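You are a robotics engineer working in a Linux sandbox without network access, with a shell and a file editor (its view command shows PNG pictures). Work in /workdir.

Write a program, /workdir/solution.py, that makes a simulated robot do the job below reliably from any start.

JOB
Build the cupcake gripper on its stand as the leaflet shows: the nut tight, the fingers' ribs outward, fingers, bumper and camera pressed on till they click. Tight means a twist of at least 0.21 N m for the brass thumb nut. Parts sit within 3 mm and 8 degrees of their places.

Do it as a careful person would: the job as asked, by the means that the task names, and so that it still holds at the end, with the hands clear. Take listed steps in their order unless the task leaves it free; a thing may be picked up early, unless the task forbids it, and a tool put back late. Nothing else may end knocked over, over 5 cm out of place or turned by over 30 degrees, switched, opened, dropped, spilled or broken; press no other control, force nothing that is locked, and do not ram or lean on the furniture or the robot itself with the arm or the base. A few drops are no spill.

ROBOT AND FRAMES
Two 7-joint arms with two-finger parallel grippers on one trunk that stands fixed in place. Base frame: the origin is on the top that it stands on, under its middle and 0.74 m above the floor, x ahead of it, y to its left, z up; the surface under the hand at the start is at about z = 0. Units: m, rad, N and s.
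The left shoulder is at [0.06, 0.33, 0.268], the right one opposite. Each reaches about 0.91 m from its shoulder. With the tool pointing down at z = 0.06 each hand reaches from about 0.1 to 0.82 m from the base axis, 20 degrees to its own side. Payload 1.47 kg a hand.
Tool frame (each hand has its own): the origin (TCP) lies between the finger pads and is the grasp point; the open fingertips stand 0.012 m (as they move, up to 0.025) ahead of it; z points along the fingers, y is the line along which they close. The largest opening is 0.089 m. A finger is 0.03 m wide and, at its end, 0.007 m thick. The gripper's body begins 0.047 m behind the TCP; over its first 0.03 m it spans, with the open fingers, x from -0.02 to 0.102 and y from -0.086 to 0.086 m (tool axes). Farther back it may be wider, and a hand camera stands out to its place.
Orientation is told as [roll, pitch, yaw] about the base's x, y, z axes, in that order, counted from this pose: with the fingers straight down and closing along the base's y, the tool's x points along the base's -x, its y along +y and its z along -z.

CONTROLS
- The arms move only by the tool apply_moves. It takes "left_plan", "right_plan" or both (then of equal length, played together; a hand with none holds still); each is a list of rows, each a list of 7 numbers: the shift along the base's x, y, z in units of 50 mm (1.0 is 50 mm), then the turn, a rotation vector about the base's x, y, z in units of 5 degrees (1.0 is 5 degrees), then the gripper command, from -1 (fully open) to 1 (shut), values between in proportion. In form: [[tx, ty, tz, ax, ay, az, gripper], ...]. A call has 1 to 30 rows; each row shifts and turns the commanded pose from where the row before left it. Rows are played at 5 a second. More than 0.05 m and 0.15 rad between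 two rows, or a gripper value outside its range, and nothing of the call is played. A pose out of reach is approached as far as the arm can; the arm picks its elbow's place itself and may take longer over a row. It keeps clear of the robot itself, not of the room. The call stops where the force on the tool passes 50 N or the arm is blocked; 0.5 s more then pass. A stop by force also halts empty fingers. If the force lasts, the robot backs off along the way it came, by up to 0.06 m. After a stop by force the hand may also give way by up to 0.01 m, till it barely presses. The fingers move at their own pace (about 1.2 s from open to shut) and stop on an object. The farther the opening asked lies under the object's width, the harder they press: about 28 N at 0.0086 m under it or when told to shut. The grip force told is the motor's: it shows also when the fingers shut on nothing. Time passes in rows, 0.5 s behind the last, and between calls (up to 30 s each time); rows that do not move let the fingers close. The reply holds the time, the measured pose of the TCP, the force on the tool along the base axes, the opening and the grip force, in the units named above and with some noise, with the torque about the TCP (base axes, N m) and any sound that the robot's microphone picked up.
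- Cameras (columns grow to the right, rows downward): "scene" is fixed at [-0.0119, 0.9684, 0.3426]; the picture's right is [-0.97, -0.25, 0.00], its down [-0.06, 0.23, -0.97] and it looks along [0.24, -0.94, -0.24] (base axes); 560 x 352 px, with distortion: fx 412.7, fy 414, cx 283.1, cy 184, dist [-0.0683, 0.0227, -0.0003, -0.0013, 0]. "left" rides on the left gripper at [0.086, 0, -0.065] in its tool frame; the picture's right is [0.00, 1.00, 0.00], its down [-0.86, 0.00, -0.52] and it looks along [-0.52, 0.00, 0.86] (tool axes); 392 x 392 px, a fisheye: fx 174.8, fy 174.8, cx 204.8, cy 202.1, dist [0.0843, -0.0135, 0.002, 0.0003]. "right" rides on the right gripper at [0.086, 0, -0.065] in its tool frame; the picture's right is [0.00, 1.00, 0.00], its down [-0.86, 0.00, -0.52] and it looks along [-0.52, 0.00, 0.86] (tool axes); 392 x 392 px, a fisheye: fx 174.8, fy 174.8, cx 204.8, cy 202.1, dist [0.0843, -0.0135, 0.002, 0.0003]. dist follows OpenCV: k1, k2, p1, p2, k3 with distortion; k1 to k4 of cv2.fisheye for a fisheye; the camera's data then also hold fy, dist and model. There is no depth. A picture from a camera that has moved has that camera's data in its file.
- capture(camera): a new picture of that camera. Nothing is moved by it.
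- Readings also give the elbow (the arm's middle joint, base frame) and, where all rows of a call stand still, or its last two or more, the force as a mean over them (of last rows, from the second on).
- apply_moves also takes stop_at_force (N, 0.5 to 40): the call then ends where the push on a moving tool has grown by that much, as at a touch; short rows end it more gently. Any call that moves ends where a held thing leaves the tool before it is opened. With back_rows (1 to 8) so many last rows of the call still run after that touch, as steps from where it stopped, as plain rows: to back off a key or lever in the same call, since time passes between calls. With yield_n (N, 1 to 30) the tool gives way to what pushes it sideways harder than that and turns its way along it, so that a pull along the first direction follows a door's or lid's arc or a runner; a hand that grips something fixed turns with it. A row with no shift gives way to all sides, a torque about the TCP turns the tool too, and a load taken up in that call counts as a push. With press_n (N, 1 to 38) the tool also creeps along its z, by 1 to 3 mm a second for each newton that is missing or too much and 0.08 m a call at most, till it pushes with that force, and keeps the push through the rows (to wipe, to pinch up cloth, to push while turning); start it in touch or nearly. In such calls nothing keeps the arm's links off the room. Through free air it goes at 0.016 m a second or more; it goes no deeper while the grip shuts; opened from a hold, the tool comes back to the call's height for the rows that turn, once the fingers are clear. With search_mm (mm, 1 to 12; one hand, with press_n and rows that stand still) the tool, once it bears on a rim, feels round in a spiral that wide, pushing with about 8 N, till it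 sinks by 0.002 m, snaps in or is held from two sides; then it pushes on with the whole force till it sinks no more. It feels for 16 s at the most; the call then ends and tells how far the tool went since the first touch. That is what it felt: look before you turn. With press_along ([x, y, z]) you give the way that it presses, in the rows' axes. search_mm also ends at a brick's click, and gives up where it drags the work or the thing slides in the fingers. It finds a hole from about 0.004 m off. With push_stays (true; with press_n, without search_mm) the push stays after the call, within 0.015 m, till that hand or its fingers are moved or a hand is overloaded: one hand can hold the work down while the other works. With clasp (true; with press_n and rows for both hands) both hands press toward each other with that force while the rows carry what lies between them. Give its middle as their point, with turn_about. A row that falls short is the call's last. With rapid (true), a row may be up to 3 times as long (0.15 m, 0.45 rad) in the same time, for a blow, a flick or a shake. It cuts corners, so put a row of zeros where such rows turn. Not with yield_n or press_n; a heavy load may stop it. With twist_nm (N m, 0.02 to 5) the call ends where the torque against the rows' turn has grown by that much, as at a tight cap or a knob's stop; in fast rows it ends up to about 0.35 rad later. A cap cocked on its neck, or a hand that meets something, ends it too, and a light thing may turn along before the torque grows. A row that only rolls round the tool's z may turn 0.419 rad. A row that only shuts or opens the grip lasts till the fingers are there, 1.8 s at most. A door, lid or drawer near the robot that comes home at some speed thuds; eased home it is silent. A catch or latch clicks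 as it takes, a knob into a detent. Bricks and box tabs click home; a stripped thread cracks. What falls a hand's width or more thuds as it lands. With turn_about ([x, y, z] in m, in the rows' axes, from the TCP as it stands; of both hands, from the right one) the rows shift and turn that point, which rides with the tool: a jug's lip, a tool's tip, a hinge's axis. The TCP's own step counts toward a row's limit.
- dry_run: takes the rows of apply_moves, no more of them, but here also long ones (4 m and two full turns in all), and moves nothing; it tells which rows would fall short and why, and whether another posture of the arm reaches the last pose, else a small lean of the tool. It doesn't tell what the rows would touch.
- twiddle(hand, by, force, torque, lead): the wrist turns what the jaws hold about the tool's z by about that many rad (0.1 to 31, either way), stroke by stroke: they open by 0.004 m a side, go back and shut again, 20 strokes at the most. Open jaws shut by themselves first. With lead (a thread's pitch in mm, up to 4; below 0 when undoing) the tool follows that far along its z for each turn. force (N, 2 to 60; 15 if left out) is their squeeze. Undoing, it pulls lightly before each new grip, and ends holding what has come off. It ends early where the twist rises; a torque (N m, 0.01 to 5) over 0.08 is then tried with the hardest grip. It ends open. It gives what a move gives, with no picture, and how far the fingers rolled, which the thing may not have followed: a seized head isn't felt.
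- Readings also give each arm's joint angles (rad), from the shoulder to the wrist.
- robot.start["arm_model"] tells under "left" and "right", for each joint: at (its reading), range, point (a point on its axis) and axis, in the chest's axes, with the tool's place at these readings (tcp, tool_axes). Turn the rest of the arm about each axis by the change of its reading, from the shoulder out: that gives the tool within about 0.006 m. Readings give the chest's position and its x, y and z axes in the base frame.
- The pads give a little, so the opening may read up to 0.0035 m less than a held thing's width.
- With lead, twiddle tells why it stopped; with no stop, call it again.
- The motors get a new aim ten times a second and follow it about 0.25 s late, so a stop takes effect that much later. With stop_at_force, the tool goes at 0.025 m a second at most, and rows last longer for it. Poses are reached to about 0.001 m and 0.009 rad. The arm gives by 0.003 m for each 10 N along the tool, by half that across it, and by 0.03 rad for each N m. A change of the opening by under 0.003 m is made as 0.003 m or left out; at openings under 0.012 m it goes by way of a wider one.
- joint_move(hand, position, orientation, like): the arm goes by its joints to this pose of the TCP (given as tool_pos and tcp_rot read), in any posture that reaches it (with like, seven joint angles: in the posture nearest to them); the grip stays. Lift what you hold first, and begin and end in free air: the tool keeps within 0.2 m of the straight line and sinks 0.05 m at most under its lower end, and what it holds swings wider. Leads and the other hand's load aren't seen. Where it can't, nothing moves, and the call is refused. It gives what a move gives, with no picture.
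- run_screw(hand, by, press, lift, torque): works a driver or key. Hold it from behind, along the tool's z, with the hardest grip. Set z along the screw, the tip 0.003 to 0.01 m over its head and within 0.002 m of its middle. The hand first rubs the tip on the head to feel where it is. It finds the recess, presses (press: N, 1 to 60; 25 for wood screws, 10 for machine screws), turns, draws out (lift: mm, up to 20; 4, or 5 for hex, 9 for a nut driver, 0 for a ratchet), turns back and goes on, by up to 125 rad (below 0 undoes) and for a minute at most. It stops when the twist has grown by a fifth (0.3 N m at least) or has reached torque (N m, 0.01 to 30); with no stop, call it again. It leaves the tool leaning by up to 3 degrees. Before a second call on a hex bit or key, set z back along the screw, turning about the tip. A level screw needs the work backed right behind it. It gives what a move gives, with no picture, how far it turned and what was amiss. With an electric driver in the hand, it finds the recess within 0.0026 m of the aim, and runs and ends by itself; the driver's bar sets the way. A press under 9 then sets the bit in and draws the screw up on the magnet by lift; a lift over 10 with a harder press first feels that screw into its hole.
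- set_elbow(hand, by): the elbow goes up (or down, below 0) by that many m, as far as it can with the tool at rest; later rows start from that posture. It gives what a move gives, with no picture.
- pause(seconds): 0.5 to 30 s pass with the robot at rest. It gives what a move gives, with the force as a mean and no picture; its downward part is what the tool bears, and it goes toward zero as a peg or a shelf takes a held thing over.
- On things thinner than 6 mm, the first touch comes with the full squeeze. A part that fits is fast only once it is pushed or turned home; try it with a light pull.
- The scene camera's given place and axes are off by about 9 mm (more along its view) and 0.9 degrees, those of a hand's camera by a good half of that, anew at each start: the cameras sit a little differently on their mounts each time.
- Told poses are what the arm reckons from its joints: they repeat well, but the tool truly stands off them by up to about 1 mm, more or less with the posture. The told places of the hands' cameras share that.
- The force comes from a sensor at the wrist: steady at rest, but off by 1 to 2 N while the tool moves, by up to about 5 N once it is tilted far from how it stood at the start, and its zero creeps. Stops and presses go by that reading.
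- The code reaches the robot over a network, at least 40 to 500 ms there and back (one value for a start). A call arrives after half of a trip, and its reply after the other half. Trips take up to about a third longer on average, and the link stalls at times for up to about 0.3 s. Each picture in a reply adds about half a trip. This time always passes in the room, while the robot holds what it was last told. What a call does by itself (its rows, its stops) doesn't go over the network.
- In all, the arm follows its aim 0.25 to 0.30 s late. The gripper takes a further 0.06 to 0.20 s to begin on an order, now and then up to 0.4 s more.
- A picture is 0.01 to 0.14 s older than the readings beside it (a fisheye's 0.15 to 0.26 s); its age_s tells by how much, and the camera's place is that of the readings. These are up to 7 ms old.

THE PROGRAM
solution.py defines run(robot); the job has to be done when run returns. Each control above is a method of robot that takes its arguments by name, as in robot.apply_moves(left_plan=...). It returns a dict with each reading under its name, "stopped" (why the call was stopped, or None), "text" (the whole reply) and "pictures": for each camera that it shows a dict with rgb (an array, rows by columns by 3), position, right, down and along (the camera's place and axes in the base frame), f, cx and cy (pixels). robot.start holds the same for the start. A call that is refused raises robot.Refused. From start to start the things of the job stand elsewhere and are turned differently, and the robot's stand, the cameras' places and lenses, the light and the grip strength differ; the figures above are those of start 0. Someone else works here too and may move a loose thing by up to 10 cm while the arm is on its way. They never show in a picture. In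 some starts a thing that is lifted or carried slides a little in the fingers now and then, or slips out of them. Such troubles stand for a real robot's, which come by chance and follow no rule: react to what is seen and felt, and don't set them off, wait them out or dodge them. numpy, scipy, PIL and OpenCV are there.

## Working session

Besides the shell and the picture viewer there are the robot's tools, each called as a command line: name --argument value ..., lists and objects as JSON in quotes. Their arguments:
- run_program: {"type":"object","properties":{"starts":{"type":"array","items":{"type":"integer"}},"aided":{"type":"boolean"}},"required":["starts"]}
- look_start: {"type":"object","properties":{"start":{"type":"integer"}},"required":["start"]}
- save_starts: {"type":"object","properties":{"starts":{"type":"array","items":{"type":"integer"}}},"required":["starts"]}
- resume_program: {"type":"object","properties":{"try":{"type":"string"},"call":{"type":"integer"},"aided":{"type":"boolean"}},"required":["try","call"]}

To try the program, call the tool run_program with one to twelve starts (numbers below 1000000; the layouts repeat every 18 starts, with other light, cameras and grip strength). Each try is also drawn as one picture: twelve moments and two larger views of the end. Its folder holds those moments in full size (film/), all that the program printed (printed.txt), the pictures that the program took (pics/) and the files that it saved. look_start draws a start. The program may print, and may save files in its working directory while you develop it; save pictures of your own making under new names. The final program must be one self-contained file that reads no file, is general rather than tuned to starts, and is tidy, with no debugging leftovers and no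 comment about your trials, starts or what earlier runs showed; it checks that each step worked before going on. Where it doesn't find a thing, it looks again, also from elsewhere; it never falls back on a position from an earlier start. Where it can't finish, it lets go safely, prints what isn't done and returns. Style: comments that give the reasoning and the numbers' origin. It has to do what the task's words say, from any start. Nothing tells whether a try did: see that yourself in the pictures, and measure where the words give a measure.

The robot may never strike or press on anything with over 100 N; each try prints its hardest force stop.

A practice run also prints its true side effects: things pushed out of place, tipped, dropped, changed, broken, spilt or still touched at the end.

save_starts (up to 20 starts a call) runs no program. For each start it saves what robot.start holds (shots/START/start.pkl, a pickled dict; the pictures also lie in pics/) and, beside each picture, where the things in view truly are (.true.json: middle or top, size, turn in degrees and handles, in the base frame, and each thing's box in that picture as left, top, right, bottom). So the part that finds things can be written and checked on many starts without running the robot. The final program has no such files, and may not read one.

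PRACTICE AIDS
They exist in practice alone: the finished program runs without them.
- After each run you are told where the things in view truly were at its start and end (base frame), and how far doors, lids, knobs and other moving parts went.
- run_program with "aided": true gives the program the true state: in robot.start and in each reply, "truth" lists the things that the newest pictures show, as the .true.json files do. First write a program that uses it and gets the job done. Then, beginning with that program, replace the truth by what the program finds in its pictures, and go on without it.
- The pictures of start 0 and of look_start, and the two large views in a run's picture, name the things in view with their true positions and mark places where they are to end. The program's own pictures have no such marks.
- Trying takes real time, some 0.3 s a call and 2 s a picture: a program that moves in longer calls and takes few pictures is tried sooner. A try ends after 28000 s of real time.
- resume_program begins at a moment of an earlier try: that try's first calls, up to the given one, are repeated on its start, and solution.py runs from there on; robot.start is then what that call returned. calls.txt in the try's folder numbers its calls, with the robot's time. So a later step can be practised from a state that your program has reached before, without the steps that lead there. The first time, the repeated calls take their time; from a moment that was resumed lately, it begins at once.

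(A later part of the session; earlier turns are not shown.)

View /workdir/tmp/all0.png

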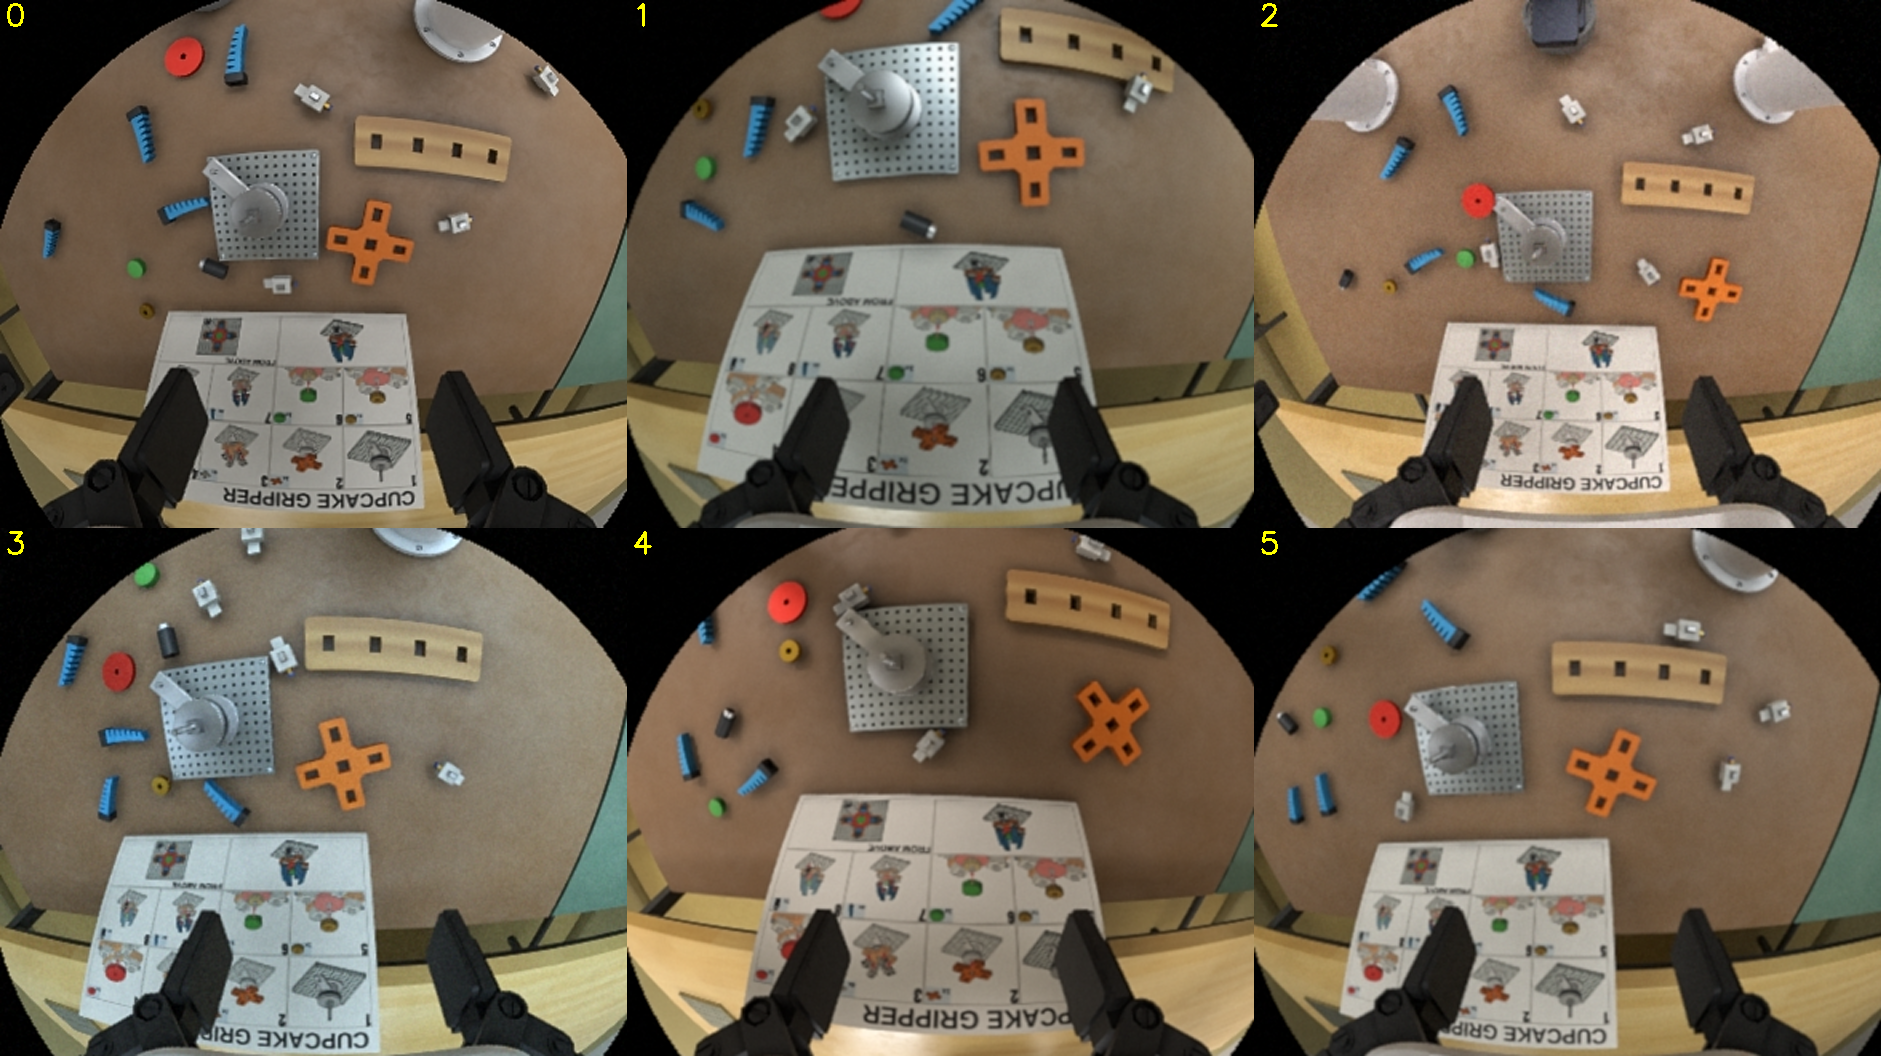

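View /workdir/tmp/all1.png

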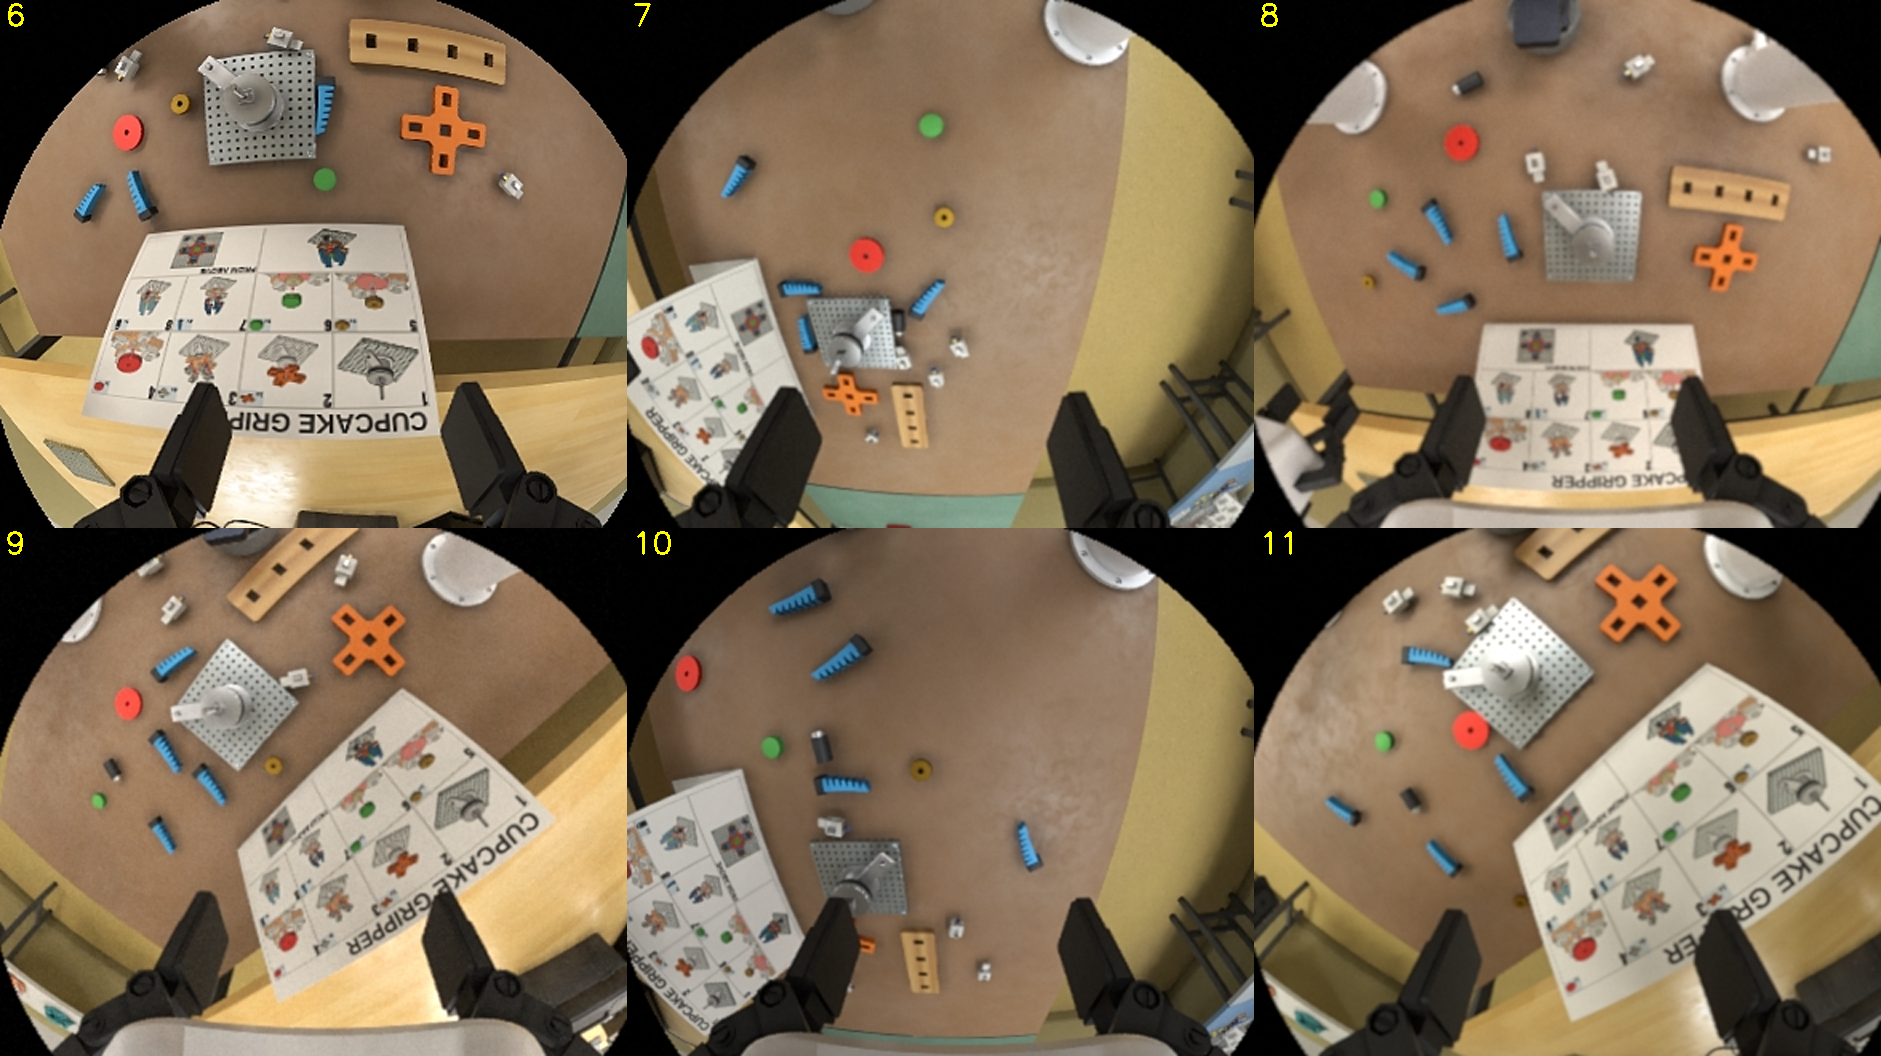

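View /workdir/tmp/all2.png

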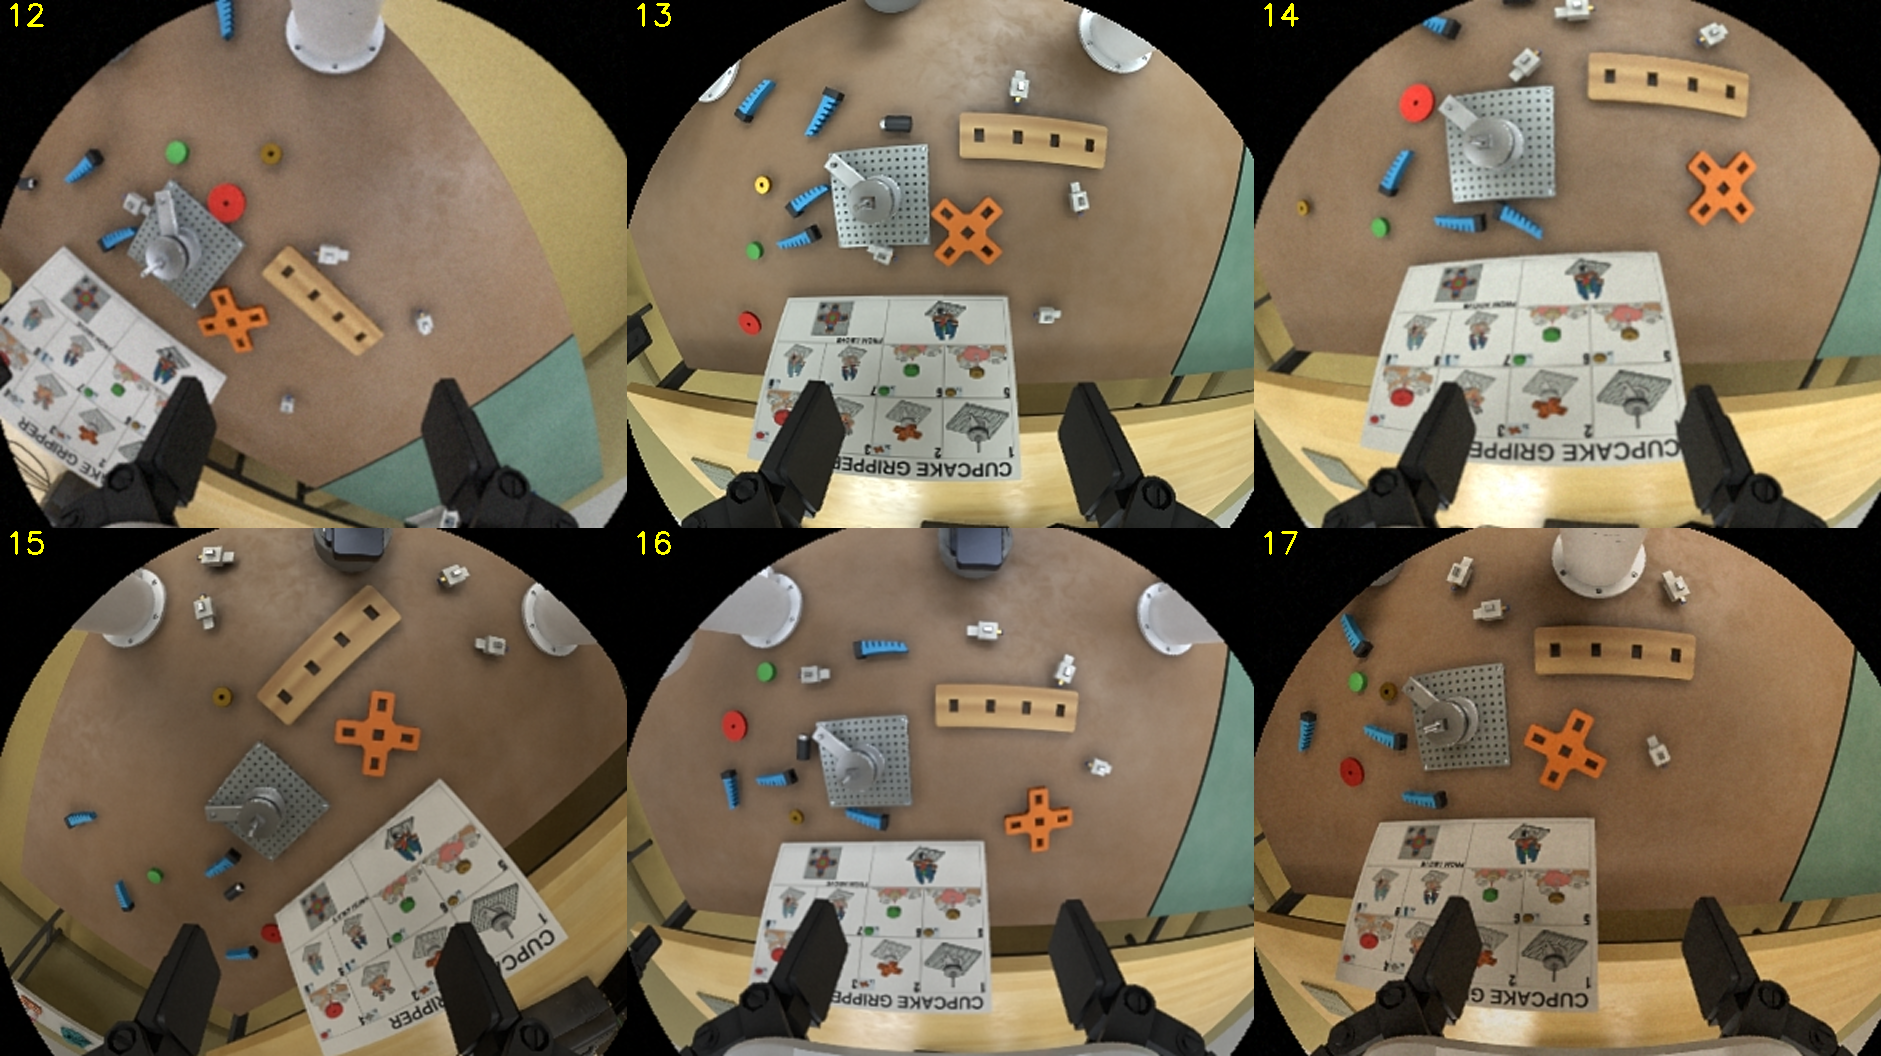

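```bash
mkdir -p /workdir/dev; cd /workdir; cat > dev/xlib.py <<'EOF'
import numpy as np, cv2, pickle, time
from scipy.spatial.transform import Rotation as Rot
R0=np.diag([-1.,1.,-1.])
def rv(v): return Rot.from_rotvec(v).as_matrix()
def rpy2R(r): return Rot.from_euler('xyz',r).as_matrix()@R0
def R2rpy(R): return Rot.from_matrix(R@R0).as_euler('xyz')
def ori(yaw=0,pitch=0,roll=0): return rv([0,0,np.radians(yaw)])@rv([0,np.radians(pitch),0])@rv([np.radians(roll),0,0])@R0
CAM=np.array([0.086,0,-0.065])
class X:
    def __init__(s,robot):
        s.r=robot; s.last=robot.start; s.g={'left':-1.,'right':-1.}; s.log=[]
    def pose(s,h): return np.array(s.last[h+'_tool_pos']), rpy2R(s.last[h+'_tcp_rot'])
    def call(s,name,show=False,**k):
        r=getattr(s.r,name)(**k)
        if 'left_tool_pos' in r: s.last=r
        if show: print(name,{a:b for a,b in k.items() if 'plan' not in a},'\n',r['text'])
        elif r.get('stopped'): print('STOPPED',r['stopped'])
        return r
    def go(s,h,p,R=None,g=None,step=0.03,astep=0.1,show=False,still=0,**k):
        p0,Ra=s.pose(h)
        if R is None: R=Ra
        if g is not None: s.g[h]=g
        d=np.array(p)-p0; w=Rot.from_matrix(R@Ra.T).as_rotvec()
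        n=int(max(1,np.ceil(np.linalg.norm(d)/step),np.ceil(np.linalg.norm(w)/astep)))
        rows=[[*(d/n/0.05),*(np.degrees(w)/n/5),s.g[h]]]*n+[[0,0,0,0,0,0,s.g[h]]]*still
        rows=[[float(x) for x in r] for r in rows]
        for i in range(0,len(rows),30):
            r=s.call('apply_moves',show=show,**{h+'_plan':rows[i:i+30]},**k)
            if r['stopped']: break
        return r
    def shot(s,h,tag):
        r=s.call('capture',camera=h)
        s.log.append((tag,r['pictures'][h],{k:v for k,v in s.last.items() if k!='pictures'}))
        return r
    def save(s,name='log.pkl'): pickle.dump(s.log,open(name,'wb'))
    def camat(s,h,c,R,**k):
        return s.go(h,np.array(c)-R@CAM,R,**k)
EOF
cat > dev/e1.py <<'EOF'
def run(robot):
    x=X(robot)
    print(robot.start.keys())
    r=x.go('right',[0.3,-0.4,0.33],show=True); print(r.keys(), r['pictures'].keys())
    r=x.call('capture',camera='left',show=True); print(r.keys())
    n=np.array([-0.819,0,0.574]); up=np.array([0.574,0,0.819]); foot=np.array([0.512,0.083,0])
    R=ori(0,-40)
    x.go('left',[0.36,0.15,0.33],R)
    for v,us in ((0.26,(0.15,0.05,-0.05,-0.15)),(0.16,(-0.15,-0.05,0.05,0.15)),(0.06,(0.1,-0.1))):
        for u in us:
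            c=foot+up*v+np.array([0,u,0])+n*0.125
            x.camat('left',c,R)
            x.shot('left',f'leaf {u} {v}')
    x.save()
EOF
cat dev/xlib.py dev/e1.py > solution.py
```

```text
(no output)
```

run_program --starts '[0]' --aided true

```text
start 0: the program ran to its end; ended at 26 s after 23 calls; force stops 0; side effects: none; picture: runs/002_start0/film.png
truly, at the start (base frame, m): orange cross hub middle [0.393, 0.222, 0.008], turned 82.0 degrees; white finger mount middle [0.118, 0.465, 0.019], turned -123.0 degrees; white finger mount middle [0.351, 0.345, 0.019], turned 111.0 degrees; white finger mount middle [0.454, 0.088, 0.019], turned 90.0 degrees; white finger mount middle [0.196, 0.14, 0.019], turned 57.0 degrees; red clamp disc middle [0.116, -0.035, 0.005], turned -21.0 degrees; brass thumb nut middle [0.506, -0.17, 0.008], turned 98.0 degrees; green palm bumper middle [0.423, -0.167, 0.009], turned 175.0 degrees; black camera middle [0.429, -0.019, 0.012], turned -115.0 degrees; blue finger middle [0.129, 0.041, 0.011], turned -88.0 degrees; blue finger middle [0.351, -0.359, 0.011], turned 60.0 degrees; blue finger middle [0.33, -0.051, 0.011], turned -160.0 degrees; blue finger middle [0.216, -0.102, 0.011], turned 107.0 degrees; cupcake gripper leaflet middle [0.608, 0.083, 0.133], turned -90.0 degrees; parts board middle [0.25, 0.305, 0.008], turned -90.0 degrees
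truly, at the end (base frame, m): orange cross hub middle [0.393, 0.222, 0.008], turned 82.0 degrees; white finger mount middle [0.118, 0.465, 0.019], turned -123.0 degrees; white finger mount middle [0.351, 0.345, 0.019], turned 111.0 degrees; white finger mount middle [0.454, 0.088, 0.019], turned 90.0 degrees; white finger mount middle [0.196, 0.14, 0.019], turned 57.0 degrees; red clamp disc middle [0.116, -0.035, 0.005], turned -21.0 degrees; brass thumb nut middle [0.506, -0.17, 0.008], turned 98.0 degrees; green palm bumper middle [0.423, -0.167, 0.009], turned 175.0 degrees; black camera middle [0.429, -0.019, 0.012], turned -115.0 degrees; blue finger middle [0.129, 0.041, 0.011], turned -88.0 degrees; blue finger middle [0.351, -0.359, 0.011], turned 60.0 degrees; blue finger middle [0.33, -0.051, 0.011], turned -160.0 degrees; blue finger middle [0.216, -0.102, 0.011], turned 107.0 degrees; cupcake gripper leaflet middle [0.611, 0.082, 0.133], turned -90.0 degrees
dict_keys(['stopped', 'text', 'time_s', 'left_tool_pos', 'left_tcp_rot', 'left_contact_force', 'left_ft_torque', 'left_width', 'left_grasp_force', 'left_joint angles', 'left_elbow', 'right_tool_pos', 'right_tcp_rot', 'right_contact_force', 'right_ft_torque', 'right_width', 'right_grasp_force', 'right_joint angles', 'right_elbow', 'chest position', 'chest axes', 'truth', 'pictures', 'arm_model'])
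apply_moves {} 
 time_s: 2.9
left_tool_pos: [0.3598, 0.1545, 0.351]
left_tcp_rot: [-0.002, -0.002, 0.002]
left_contact_force: [-0.1, 0.0, -0.1]
left_ft_torque: [-0.01, -0.01, 0.0]
left_width: 0.0887
left_grasp_force: 0.1
left_joint angles: [1.094, -0.497, -0.424, 2.108, -0.197, 1.492, -2.409]
left_elbow: [0.034, 0.427, 0.548]
right_tool_pos: [0.2995, -0.4003, 0.3301]
right_tcp_rot: [0.003, 0.0, 0.002]
right_contact_force: [0.0, 0.1, 0.1]
right_ft_torque: [-0.03, 0.0, 0.0]
right_width: 0.0887
right_grasp_force: 0.0
right_joint angles: [0.693, -1.019, -0.543, 2.361, -0.456, 1.709, -2.824]
right_elbow: [-0.0959, -0.495, 0.4599]
right joints allow a turn about the tool's z of: [6.283, -1.396]
chest position: [-0.0, 0.0, 0.2679]
chest axes: [[1.0, 0.0, 0.0], [0.0, 1.0, 0.0], [0.0, 0.0, 1.0]]
dict_keys(['stopped', 'text', 'time_s', 'left_tool_pos', 'left_tcp_rot', 'left_contact_force', 'left_ft_torque', 'left_width', 'left_grasp_force', 'left_joint angles', 'left_elbow', 'right_tool_pos', 'right_tcp_rot', 'right_contact_force', 'right_ft_torque', 'right_width', 'right_grasp_force', 'right_joint angles', 'right_elbow', "right joints allow a turn about the tool's z of", 'chest position', 'chest axes', 'truth', 'pictures']) dict_keys([])
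capture {'camera': 'left'} 
 taken
dict_keys(['stopped', 'text', 'taken', 'truth', 'pictures'])
```

```bash
cd /workdir; ls runs/002_start0 runs/002_start0/pics; cat runs/002_start0/calls.txt | cut -c1-200 | head; cat > dev/view.py <<'EOF'
import pickle,sys,cv2,numpy as np
def unfish(p,f=300,W=600,H=600,Rv=np.eye(3),interp=cv2.INTER_CUBIC):
    u,v=np.meshgrid(np.arange(W)-W/2,np.arange(H)-H/2)
    d=np.stack([u/f,v/f,np.ones_like(u)],-1)@Rv.T
    return samp(p,d,interp)
def samp(p,d,interp=cv2.INTER_CUBIC):
    r=np.hypot(d[...,0],d[...,1]); th=np.arctan2(r,d[...,2]); k=p['dist']
    td=th*(1+k[0]*th**2+k[1]*th**4+k[2]*th**6+k[3]*th**8)
    mx=p['cx']+p['f']*td*d[...,0]/np.maximum(r,1e-9); my=p['cy']+p['fy']*td*d[...,1]/np.maximum(r,1e-9)
    return cv2.remap(p['rgb'],mx.astype('f4'),my.astype('f4'),interp)
def plane(p,o,a,b,W,H,res):
    u,v=np.meshgrid((np.arange(W)-W/2)*res,(np.arange(H)-H/2)*res)
    P=np.array(o)+u[...,None]*np.array(a)+v[...,None]*np.array(b)-p['position']
    return samp(p,P@np.array([p['right'],p['down'],p['along']]).T)
def grid(ims,n):
    ims=list(ims)
    while len(ims)%n: ims.append(np.zeros_like(ims[0]))
    return np.vstack([np.hstack(ims[i:i+n]) for i in range(0,len(ims),n)])
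def wr(name,im): cv2.imwrite(name,np.ascontiguousarray(im[...,::-1]))
EOF
python3 -c "
import sys; sys.path.insert(0,'dev')
from view import *
L=pickle.load(open('runs/002_start0/log.pkl','rb'))
n=np.array([-0.819,0,0.574]); up=np.array([0.574,0,0.819]); foot=np.array([0.512,0.083,0])
ims=[]
for tag,p,st in L:
    _,u,v=tag.split(); o=foot+up*(float(v)-0.02)+np.array([0,float(u),0])
    ims.append(plane(p,o,[0,-1,0],-up,480,480,0.00033))
wr('tmp/a.png',grid(ims[:4]+ims[4:8][::-1],4)); wr('tmp/b.png',grid(ims[8:],2))
"
```

```text
runs/002_start0:
calls.txt
film
film.png
log.pkl
pics
printed.txt
solution.py

runs/002_start0/pics:
000_left.json
000_left.png
000_right.json
000_right.png
000_scene.json
000_scene.png
002_left.json
002_left.png
006_left.json
006_left.png
008_left.json
008_left.png
011_left.json
011_left.png
013_left.json
013_left.png
015_left.json
015_left.png
018_left.json
018_left.png
020_left.json
020_left.png
022_left.json
022_left.png
025_left.json
025_left.png
027_left.json
027_left.png
1 2.9 s apply_moves
2 3.0 s capture
3 5.3 s apply_moves
4 8.2 s apply_moves
5 8.4 s capture
6 10.0 s apply_moves
7 10.1 s capture
8 11.8 s apply_moves
9 11.9 s capture
10 13.7 s apply_moves
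```

View /workdir/tmp/a.png

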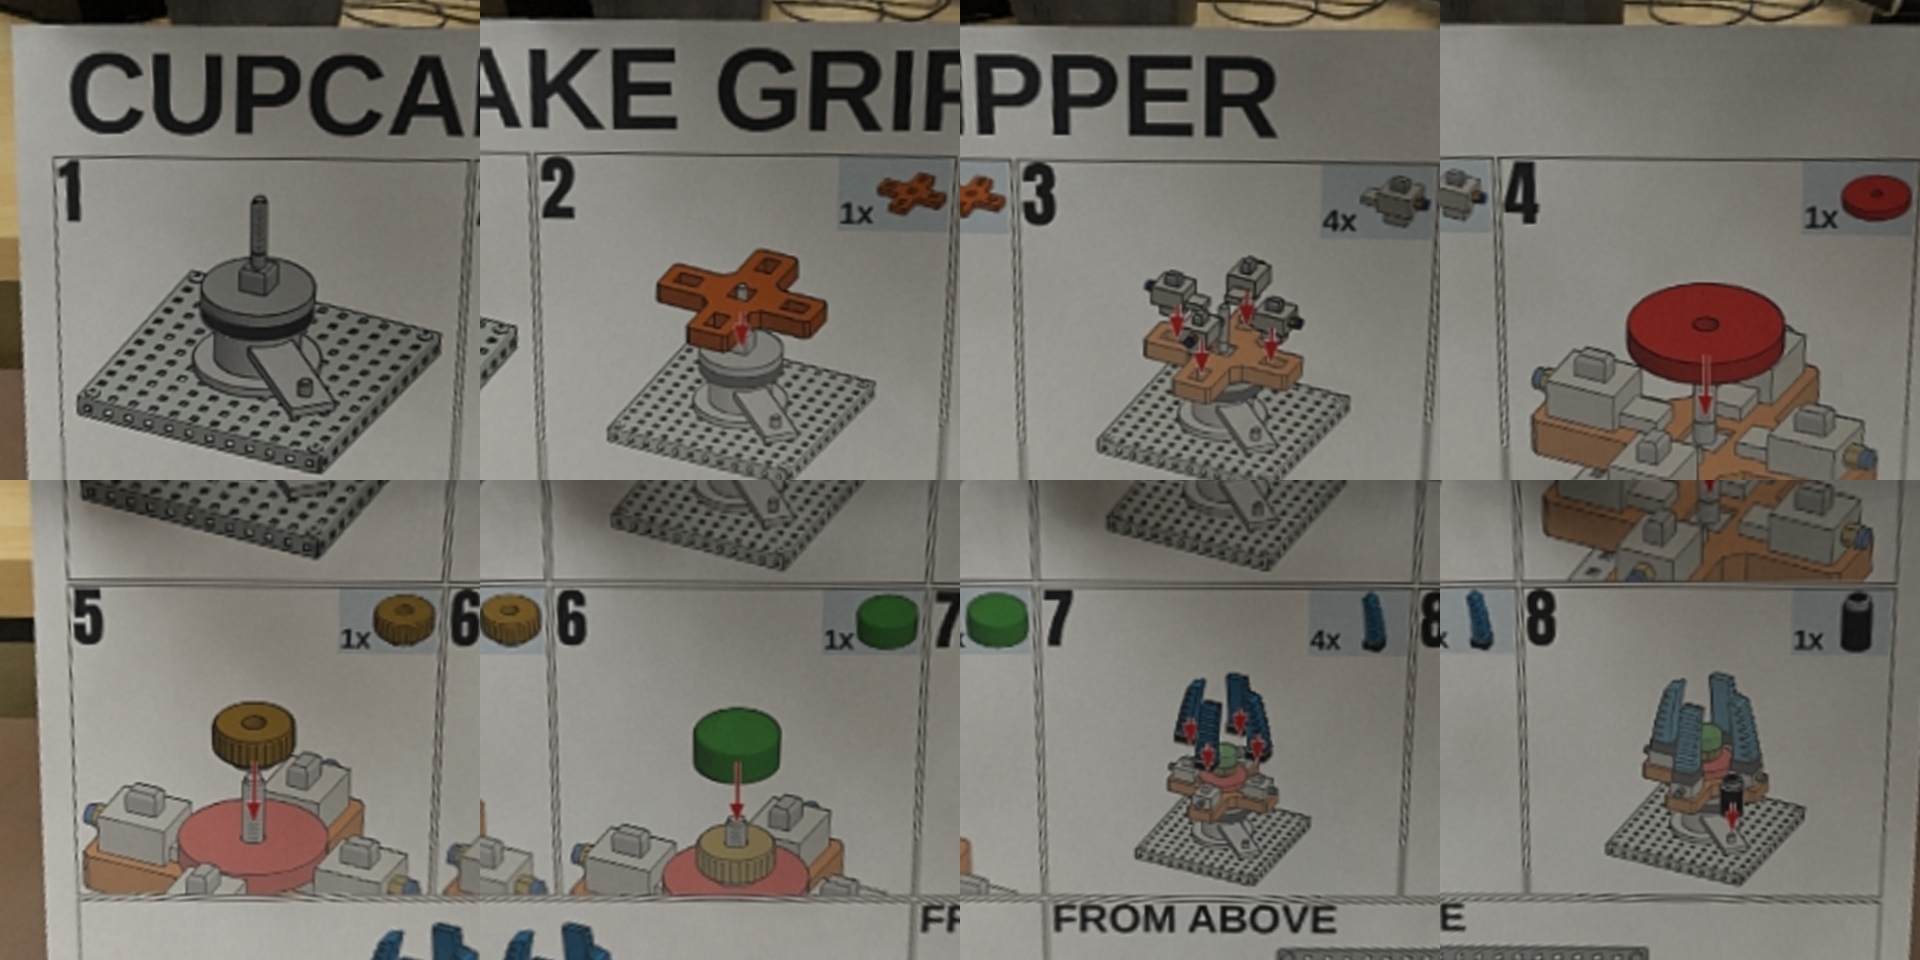

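View /workdir/tmp/b.png

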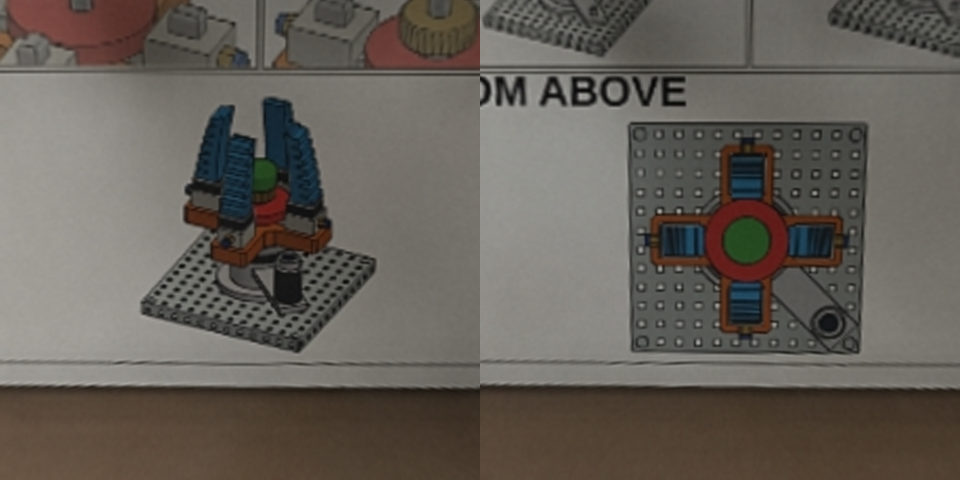

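```bash
cd /workdir; cat > dev/e2.py <<'EOF'
def run(robot):
    x=X(robot)
    pickle.dump(robot.start['truth'],open('truth.pkl','wb'))
    x.go('right',[0.3,-0.4,0.33])
    S=np.array([0.33,0.08,0])
    for yaw,c in ((0,[-0.05,0,0.3]),(0,[-0.03,0,0.22]),(-60,[0,0,0.22]),(-120,[0,0.03,0.22]),(60,[0,-0.05,0.22]),(120,[0,-0.0,0.22])):
        x.camat('left',S+c,ori(yaw),still=2); x.shot('left',f'stand {yaw}')
    x.camat('left',S+[-0.03,0,0.25],ori(0))
    x.camat('left',S+[-0.14,0,0.15],ori(0,-15),still=2); x.shot('left','standside')
    x.camat('left',S+[-0.14,0,0.11],ori(0,-15),still=2); x.shot('left','standside')
    x.camat('left',S+[-0.14,0,0.2],ori(0))
    for c,yaw in (([0.196,0.14],57),([0.196,0.14],-33)):
        R=ori(yaw); a=rv([0,0,np.radians(yaw)])[:,0]
        x.camat('left',np.array([*c,0.22]),R)
        x.camat('left',np.array([*c,0.14]),R,still=2); x.shot('left','mount top')
        x.camat('left',np.array([*c,0.13])-0.08*a,R,still=2); x.shot('left','mount obl')
        x.camat('left',np.array([*c,0.22]),R)
    x.camat('left',[0.37,0.222,0.22],ori(0))
    x.camat('left',[0.37,0.222,0.13],ori(0),still=2); x.shot('left','hub')
    x.camat('left',[0.25,0.345,0.12],ori(0),still=2); x.shot('left','mount obl')
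    x.camat('left',[0.22,0.345,0.07],ori(0,-35),still=2); x.shot('left','mount side')
    x.camat('left',[0.22,0.345,0.2],ori(0,0))
    x.go('left',[0.3,0.45,0.3],ori(0))
    for tag,c,h in (('finger',[0.216,-0.102],0.12),('disc',[0.116,-0.035],0.12),('bumper',[0.423,-0.167],0.11),('finger',[0.351,-0.359],0.12)):
        x.camat('right',[*c,0.22],ori(0))
        x.camat('right',[*c,h],ori(0),still=2); x.shot('right',tag)
        x.camat('right',[*c,0.22],ori(0))
    x.camat('right',[0.25,-0.30,0.2],ori(-30,-25))
    x.camat('right',[0.24,-0.295,0.07],ori(-30,-35),still=2); x.shot('right','finger side')
    x.camat('right',[0.25,-0.30,0.2],ori(-30,-25))
    x.camat('right',[0.36,-0.45,0.2],ori(100,0))
    x.camat('right',[0.43,-0.49,0.2],ori(150,0))
    x.camat('right',[0.45,-0.42,0.2],ori(150,-10))
    x.camat('right',[0.45,-0.42,0.1],ori(150,-20),still=2); x.shot('right','finger end')
    x.camat('right',[0.45,-0.42,0.25],ori(100,0))
    x.camat('right',[0.44,-0.12,0.2],ori(90,0))
    x.camat('right',[0.44,-0.12,0.115],ori(90,0),still=2); x.shot('right','cam')
    x.save()
EOF
cat dev/xlib.py dev/e2.py > solution.py
```

```text
(no output)
```

run_program --starts '[0]' --aided true

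```text
start 0: the program ran to its end; ended at 114 s after 70 calls; force stops 0; side effects: none; picture: runs/003_start0/film.png
truly, at the start (base frame, m): orange cross hub middle [0.393, 0.222, 0.008], turned 82.0 degrees; white finger mount middle [0.118, 0.465, 0.019], turned -123.0 degrees; white finger mount middle [0.351, 0.345, 0.019], turned 111.0 degrees; white finger mount middle [0.454, 0.088, 0.019], turned 90.0 degrees; white finger mount middle [0.196, 0.14, 0.019], turned 57.0 degrees; red clamp disc middle [0.116, -0.035, 0.005], turned -21.0 degrees; brass thumb nut middle [0.506, -0.17, 0.008], turned 98.0 degrees; green palm bumper middle [0.423, -0.167, 0.009], turned 175.0 degrees; black camera middle [0.429, -0.019, 0.012], turned -115.0 degrees; blue finger middle [0.129, 0.041, 0.011], turned -88.0 degrees; blue finger middle [0.351, -0.359, 0.011], turned 60.0 degrees; blue finger middle [0.33, -0.051, 0.011], turned -160.0 degrees; blue finger middle [0.216, -0.102, 0.011], turned 107.0 degrees; cupcake gripper leaflet middle [0.608, 0.083, 0.133], turned -90.0 degrees; parts board middle [0.25, 0.305, 0.008], turned -90.0 degrees
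truly, at the end (base frame, m): orange cross hub middle [0.393, 0.222, 0.008], turned 82.0 degrees; white finger mount middle [0.118, 0.465, 0.019], turned -123.0 degrees; white finger mount middle [0.351, 0.345, 0.019], turned 111.0 degrees; white finger mount middle [0.454, 0.088, 0.019], turned 90.0 degrees; white finger mount middle [0.196, 0.14, 0.019], turned 57.0 degrees; red clamp disc middle [0.116, -0.035, 0.005], turned -21.0 degrees; brass thumb nut middle [0.506, -0.17, 0.008], turned 98.0 degrees; green palm bumper middle [0.423, -0.167, 0.009], turned 175.0 degrees; black camera middle [0.429, -0.019, 0.012], turned -115.0 degrees; blue finger middle [0.129, 0.041, 0.011], turned -88.0 degrees; blue finger middle [0.351, -0.359, 0.011], turned 60.0 degrees; blue finger middle [0.33, -0.051, 0.011], turned -160.0 degrees; blue finger middle [0.216, -0.102, 0.011], turned 107.0 degrees; cupcake gripper leaflet middle [0.608, 0.083, 0.133], turned -90.0 degrees; parts board middle [0.25, 0.305, 0.008], turned -90.0 degrees
```

```bash
cd /workdir; python3 -c "
import sys; sys.path.insert(0,'dev')
from view import *
L=pickle.load(open('runs/003_start0/log.pkl','rb'))
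ims=[]
for i,(tag,p,st) in enumerate(L):
    im=p['rgb'][::-1,::-1].copy()
    cv2.putText(im,f'{i} {tag}',(5,20),0,0.6,(255,255,0),1)
    ims.append(im)
wr('tmp/a.png',grid(ims,5))
print(pickle.load(open('runs/003_start0/truth.pkl','rb'))[0])
"
```

```text
{'name': 'orange cross hub', 'centre': [0.393, 0.222, 0.008], 'size': [0.126, 0.126, 0.015], 'yaw': 82.0, 'tilt': 0, 'foot_top_z': [0.0, 0.015]}
```

View /workdir/tmp/a.png

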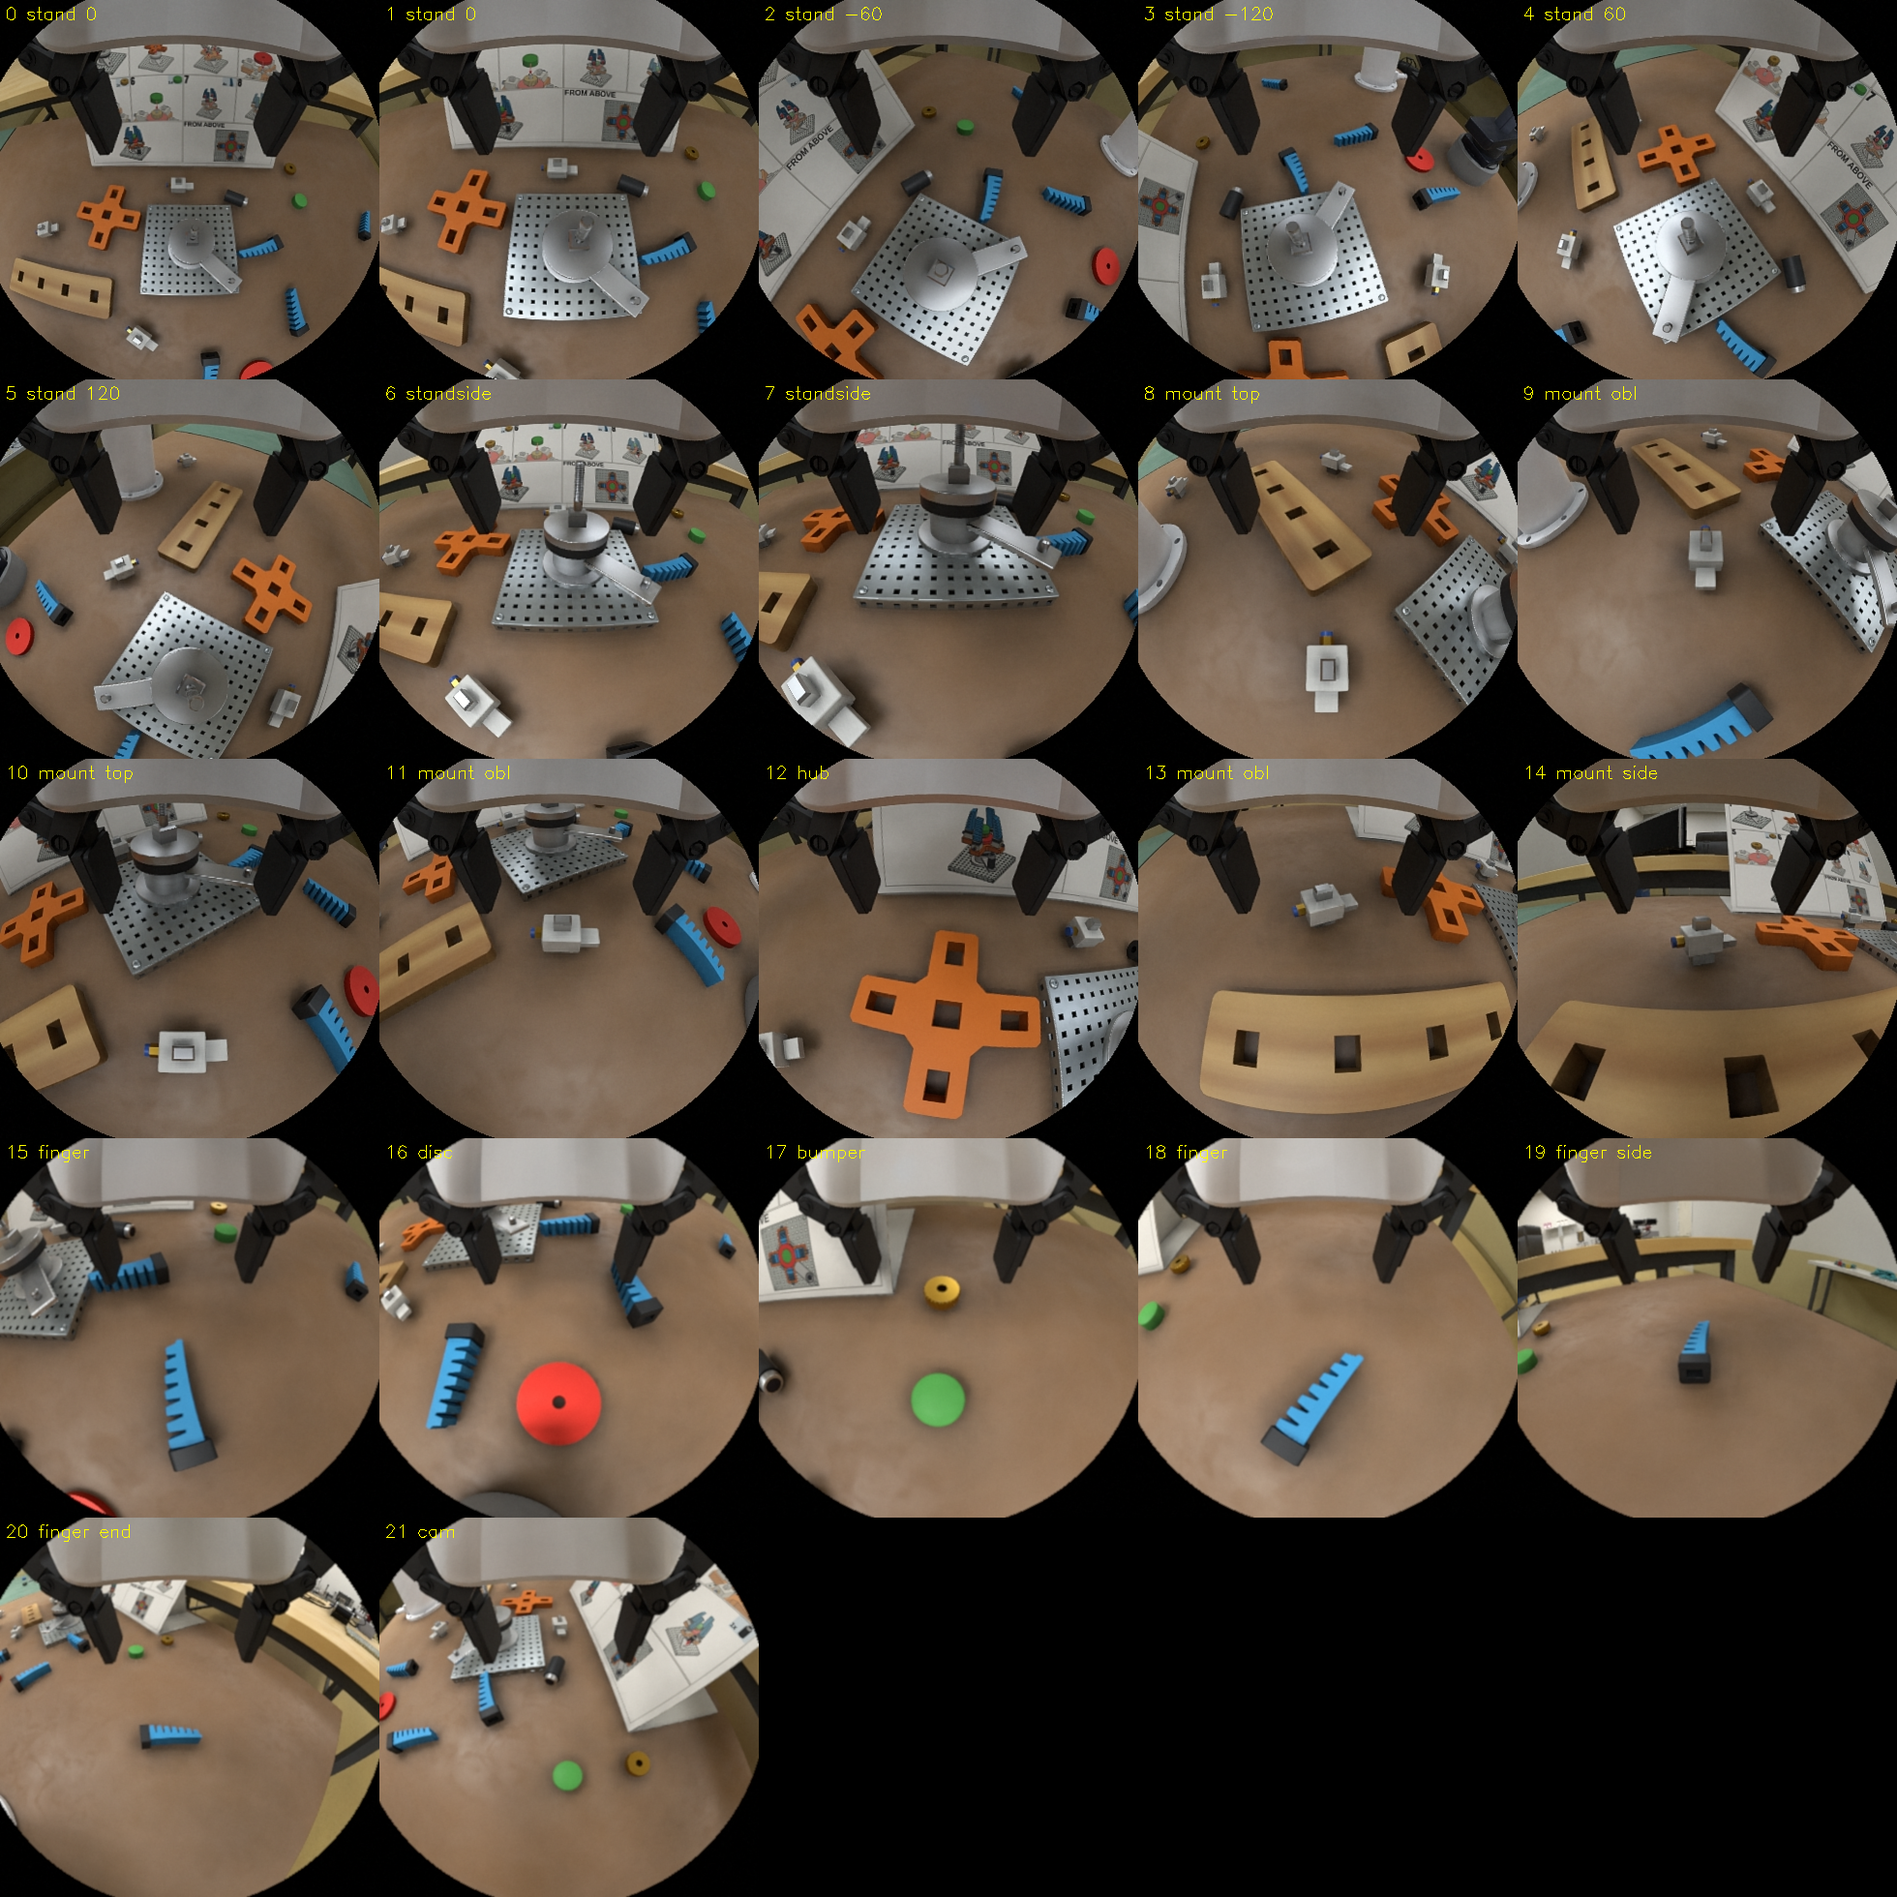

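```bash
cd /workdir; python3 -c "
import sys; sys.path.insert(0,'dev')
from view import *
L=pickle.load(open('runs/003_start0/log.pkl','rb'))
ims=[plane(L[i][1],[0.33,0.06,0.01],[0,-1,0],[-1,0,0],600,600,0.0004) for i in (1,2,3)]
ims+=[unfish(L[i][1],f=520,W=600,H=600,Rv=cv2.Rodrigues(np.array([a,0,0.]))[0])[::-1,::-1] for i,a in ((6,-0.1),(7,-0.35),(14,-0.0))]
wr('tmp/a.png',grid(ims,3))
for i in range(len(L)): print(i,L[i][0],L[i][1]['position'],L[i][1]['age_s'])
"
```

```text
0 stand 0 [0.2787 0.0799 0.2995] 0.228
1 stand 0 [0.2991 0.0809 0.2199] 0.233
2 stand -60 [0.3294 0.0799 0.2198] 0.215
3 stand -120 [0.329  0.1111 0.2202] 0.229
4 stand 60 [0.3288 0.0308 0.2201] 0.224
5 stand 120 [0.3292 0.0803 0.2203] 0.204
6 standside [0.1889 0.0806 0.1498] 0.229
7 standside [0.1896 0.0799 0.1093] 0.203
8 mount top [0.1956 0.1402 0.1396] 0.233
9 mount obl [0.1522 0.073  0.1305] 0.218
10 mount top [0.1946 0.1405 0.1395] 0.211
11 mount obl [0.1278 0.1832 0.1301] 0.225
12 hub [0.3685 0.2221 0.1299] 0.226
13 mount obl [0.2492 0.344  0.1197] 0.213
14 mount side [0.2195 0.3449 0.0705] 0.206
15 finger [ 0.2163 -0.1011  0.1191] 0.198
16 disc [ 0.1157 -0.0338  0.1184] 0.225
17 bumper [ 0.4224 -0.1651  0.1091] 0.226
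18 finger [ 0.3509 -0.3581  0.1189] 0.226
19 finger side [ 0.2422 -0.2946  0.1075] 0.208
20 finger end [ 0.2737 -0.4206  0.2045] 0.22
21 cam [ 0.4075 -0.177   0.1933] 0.227
```

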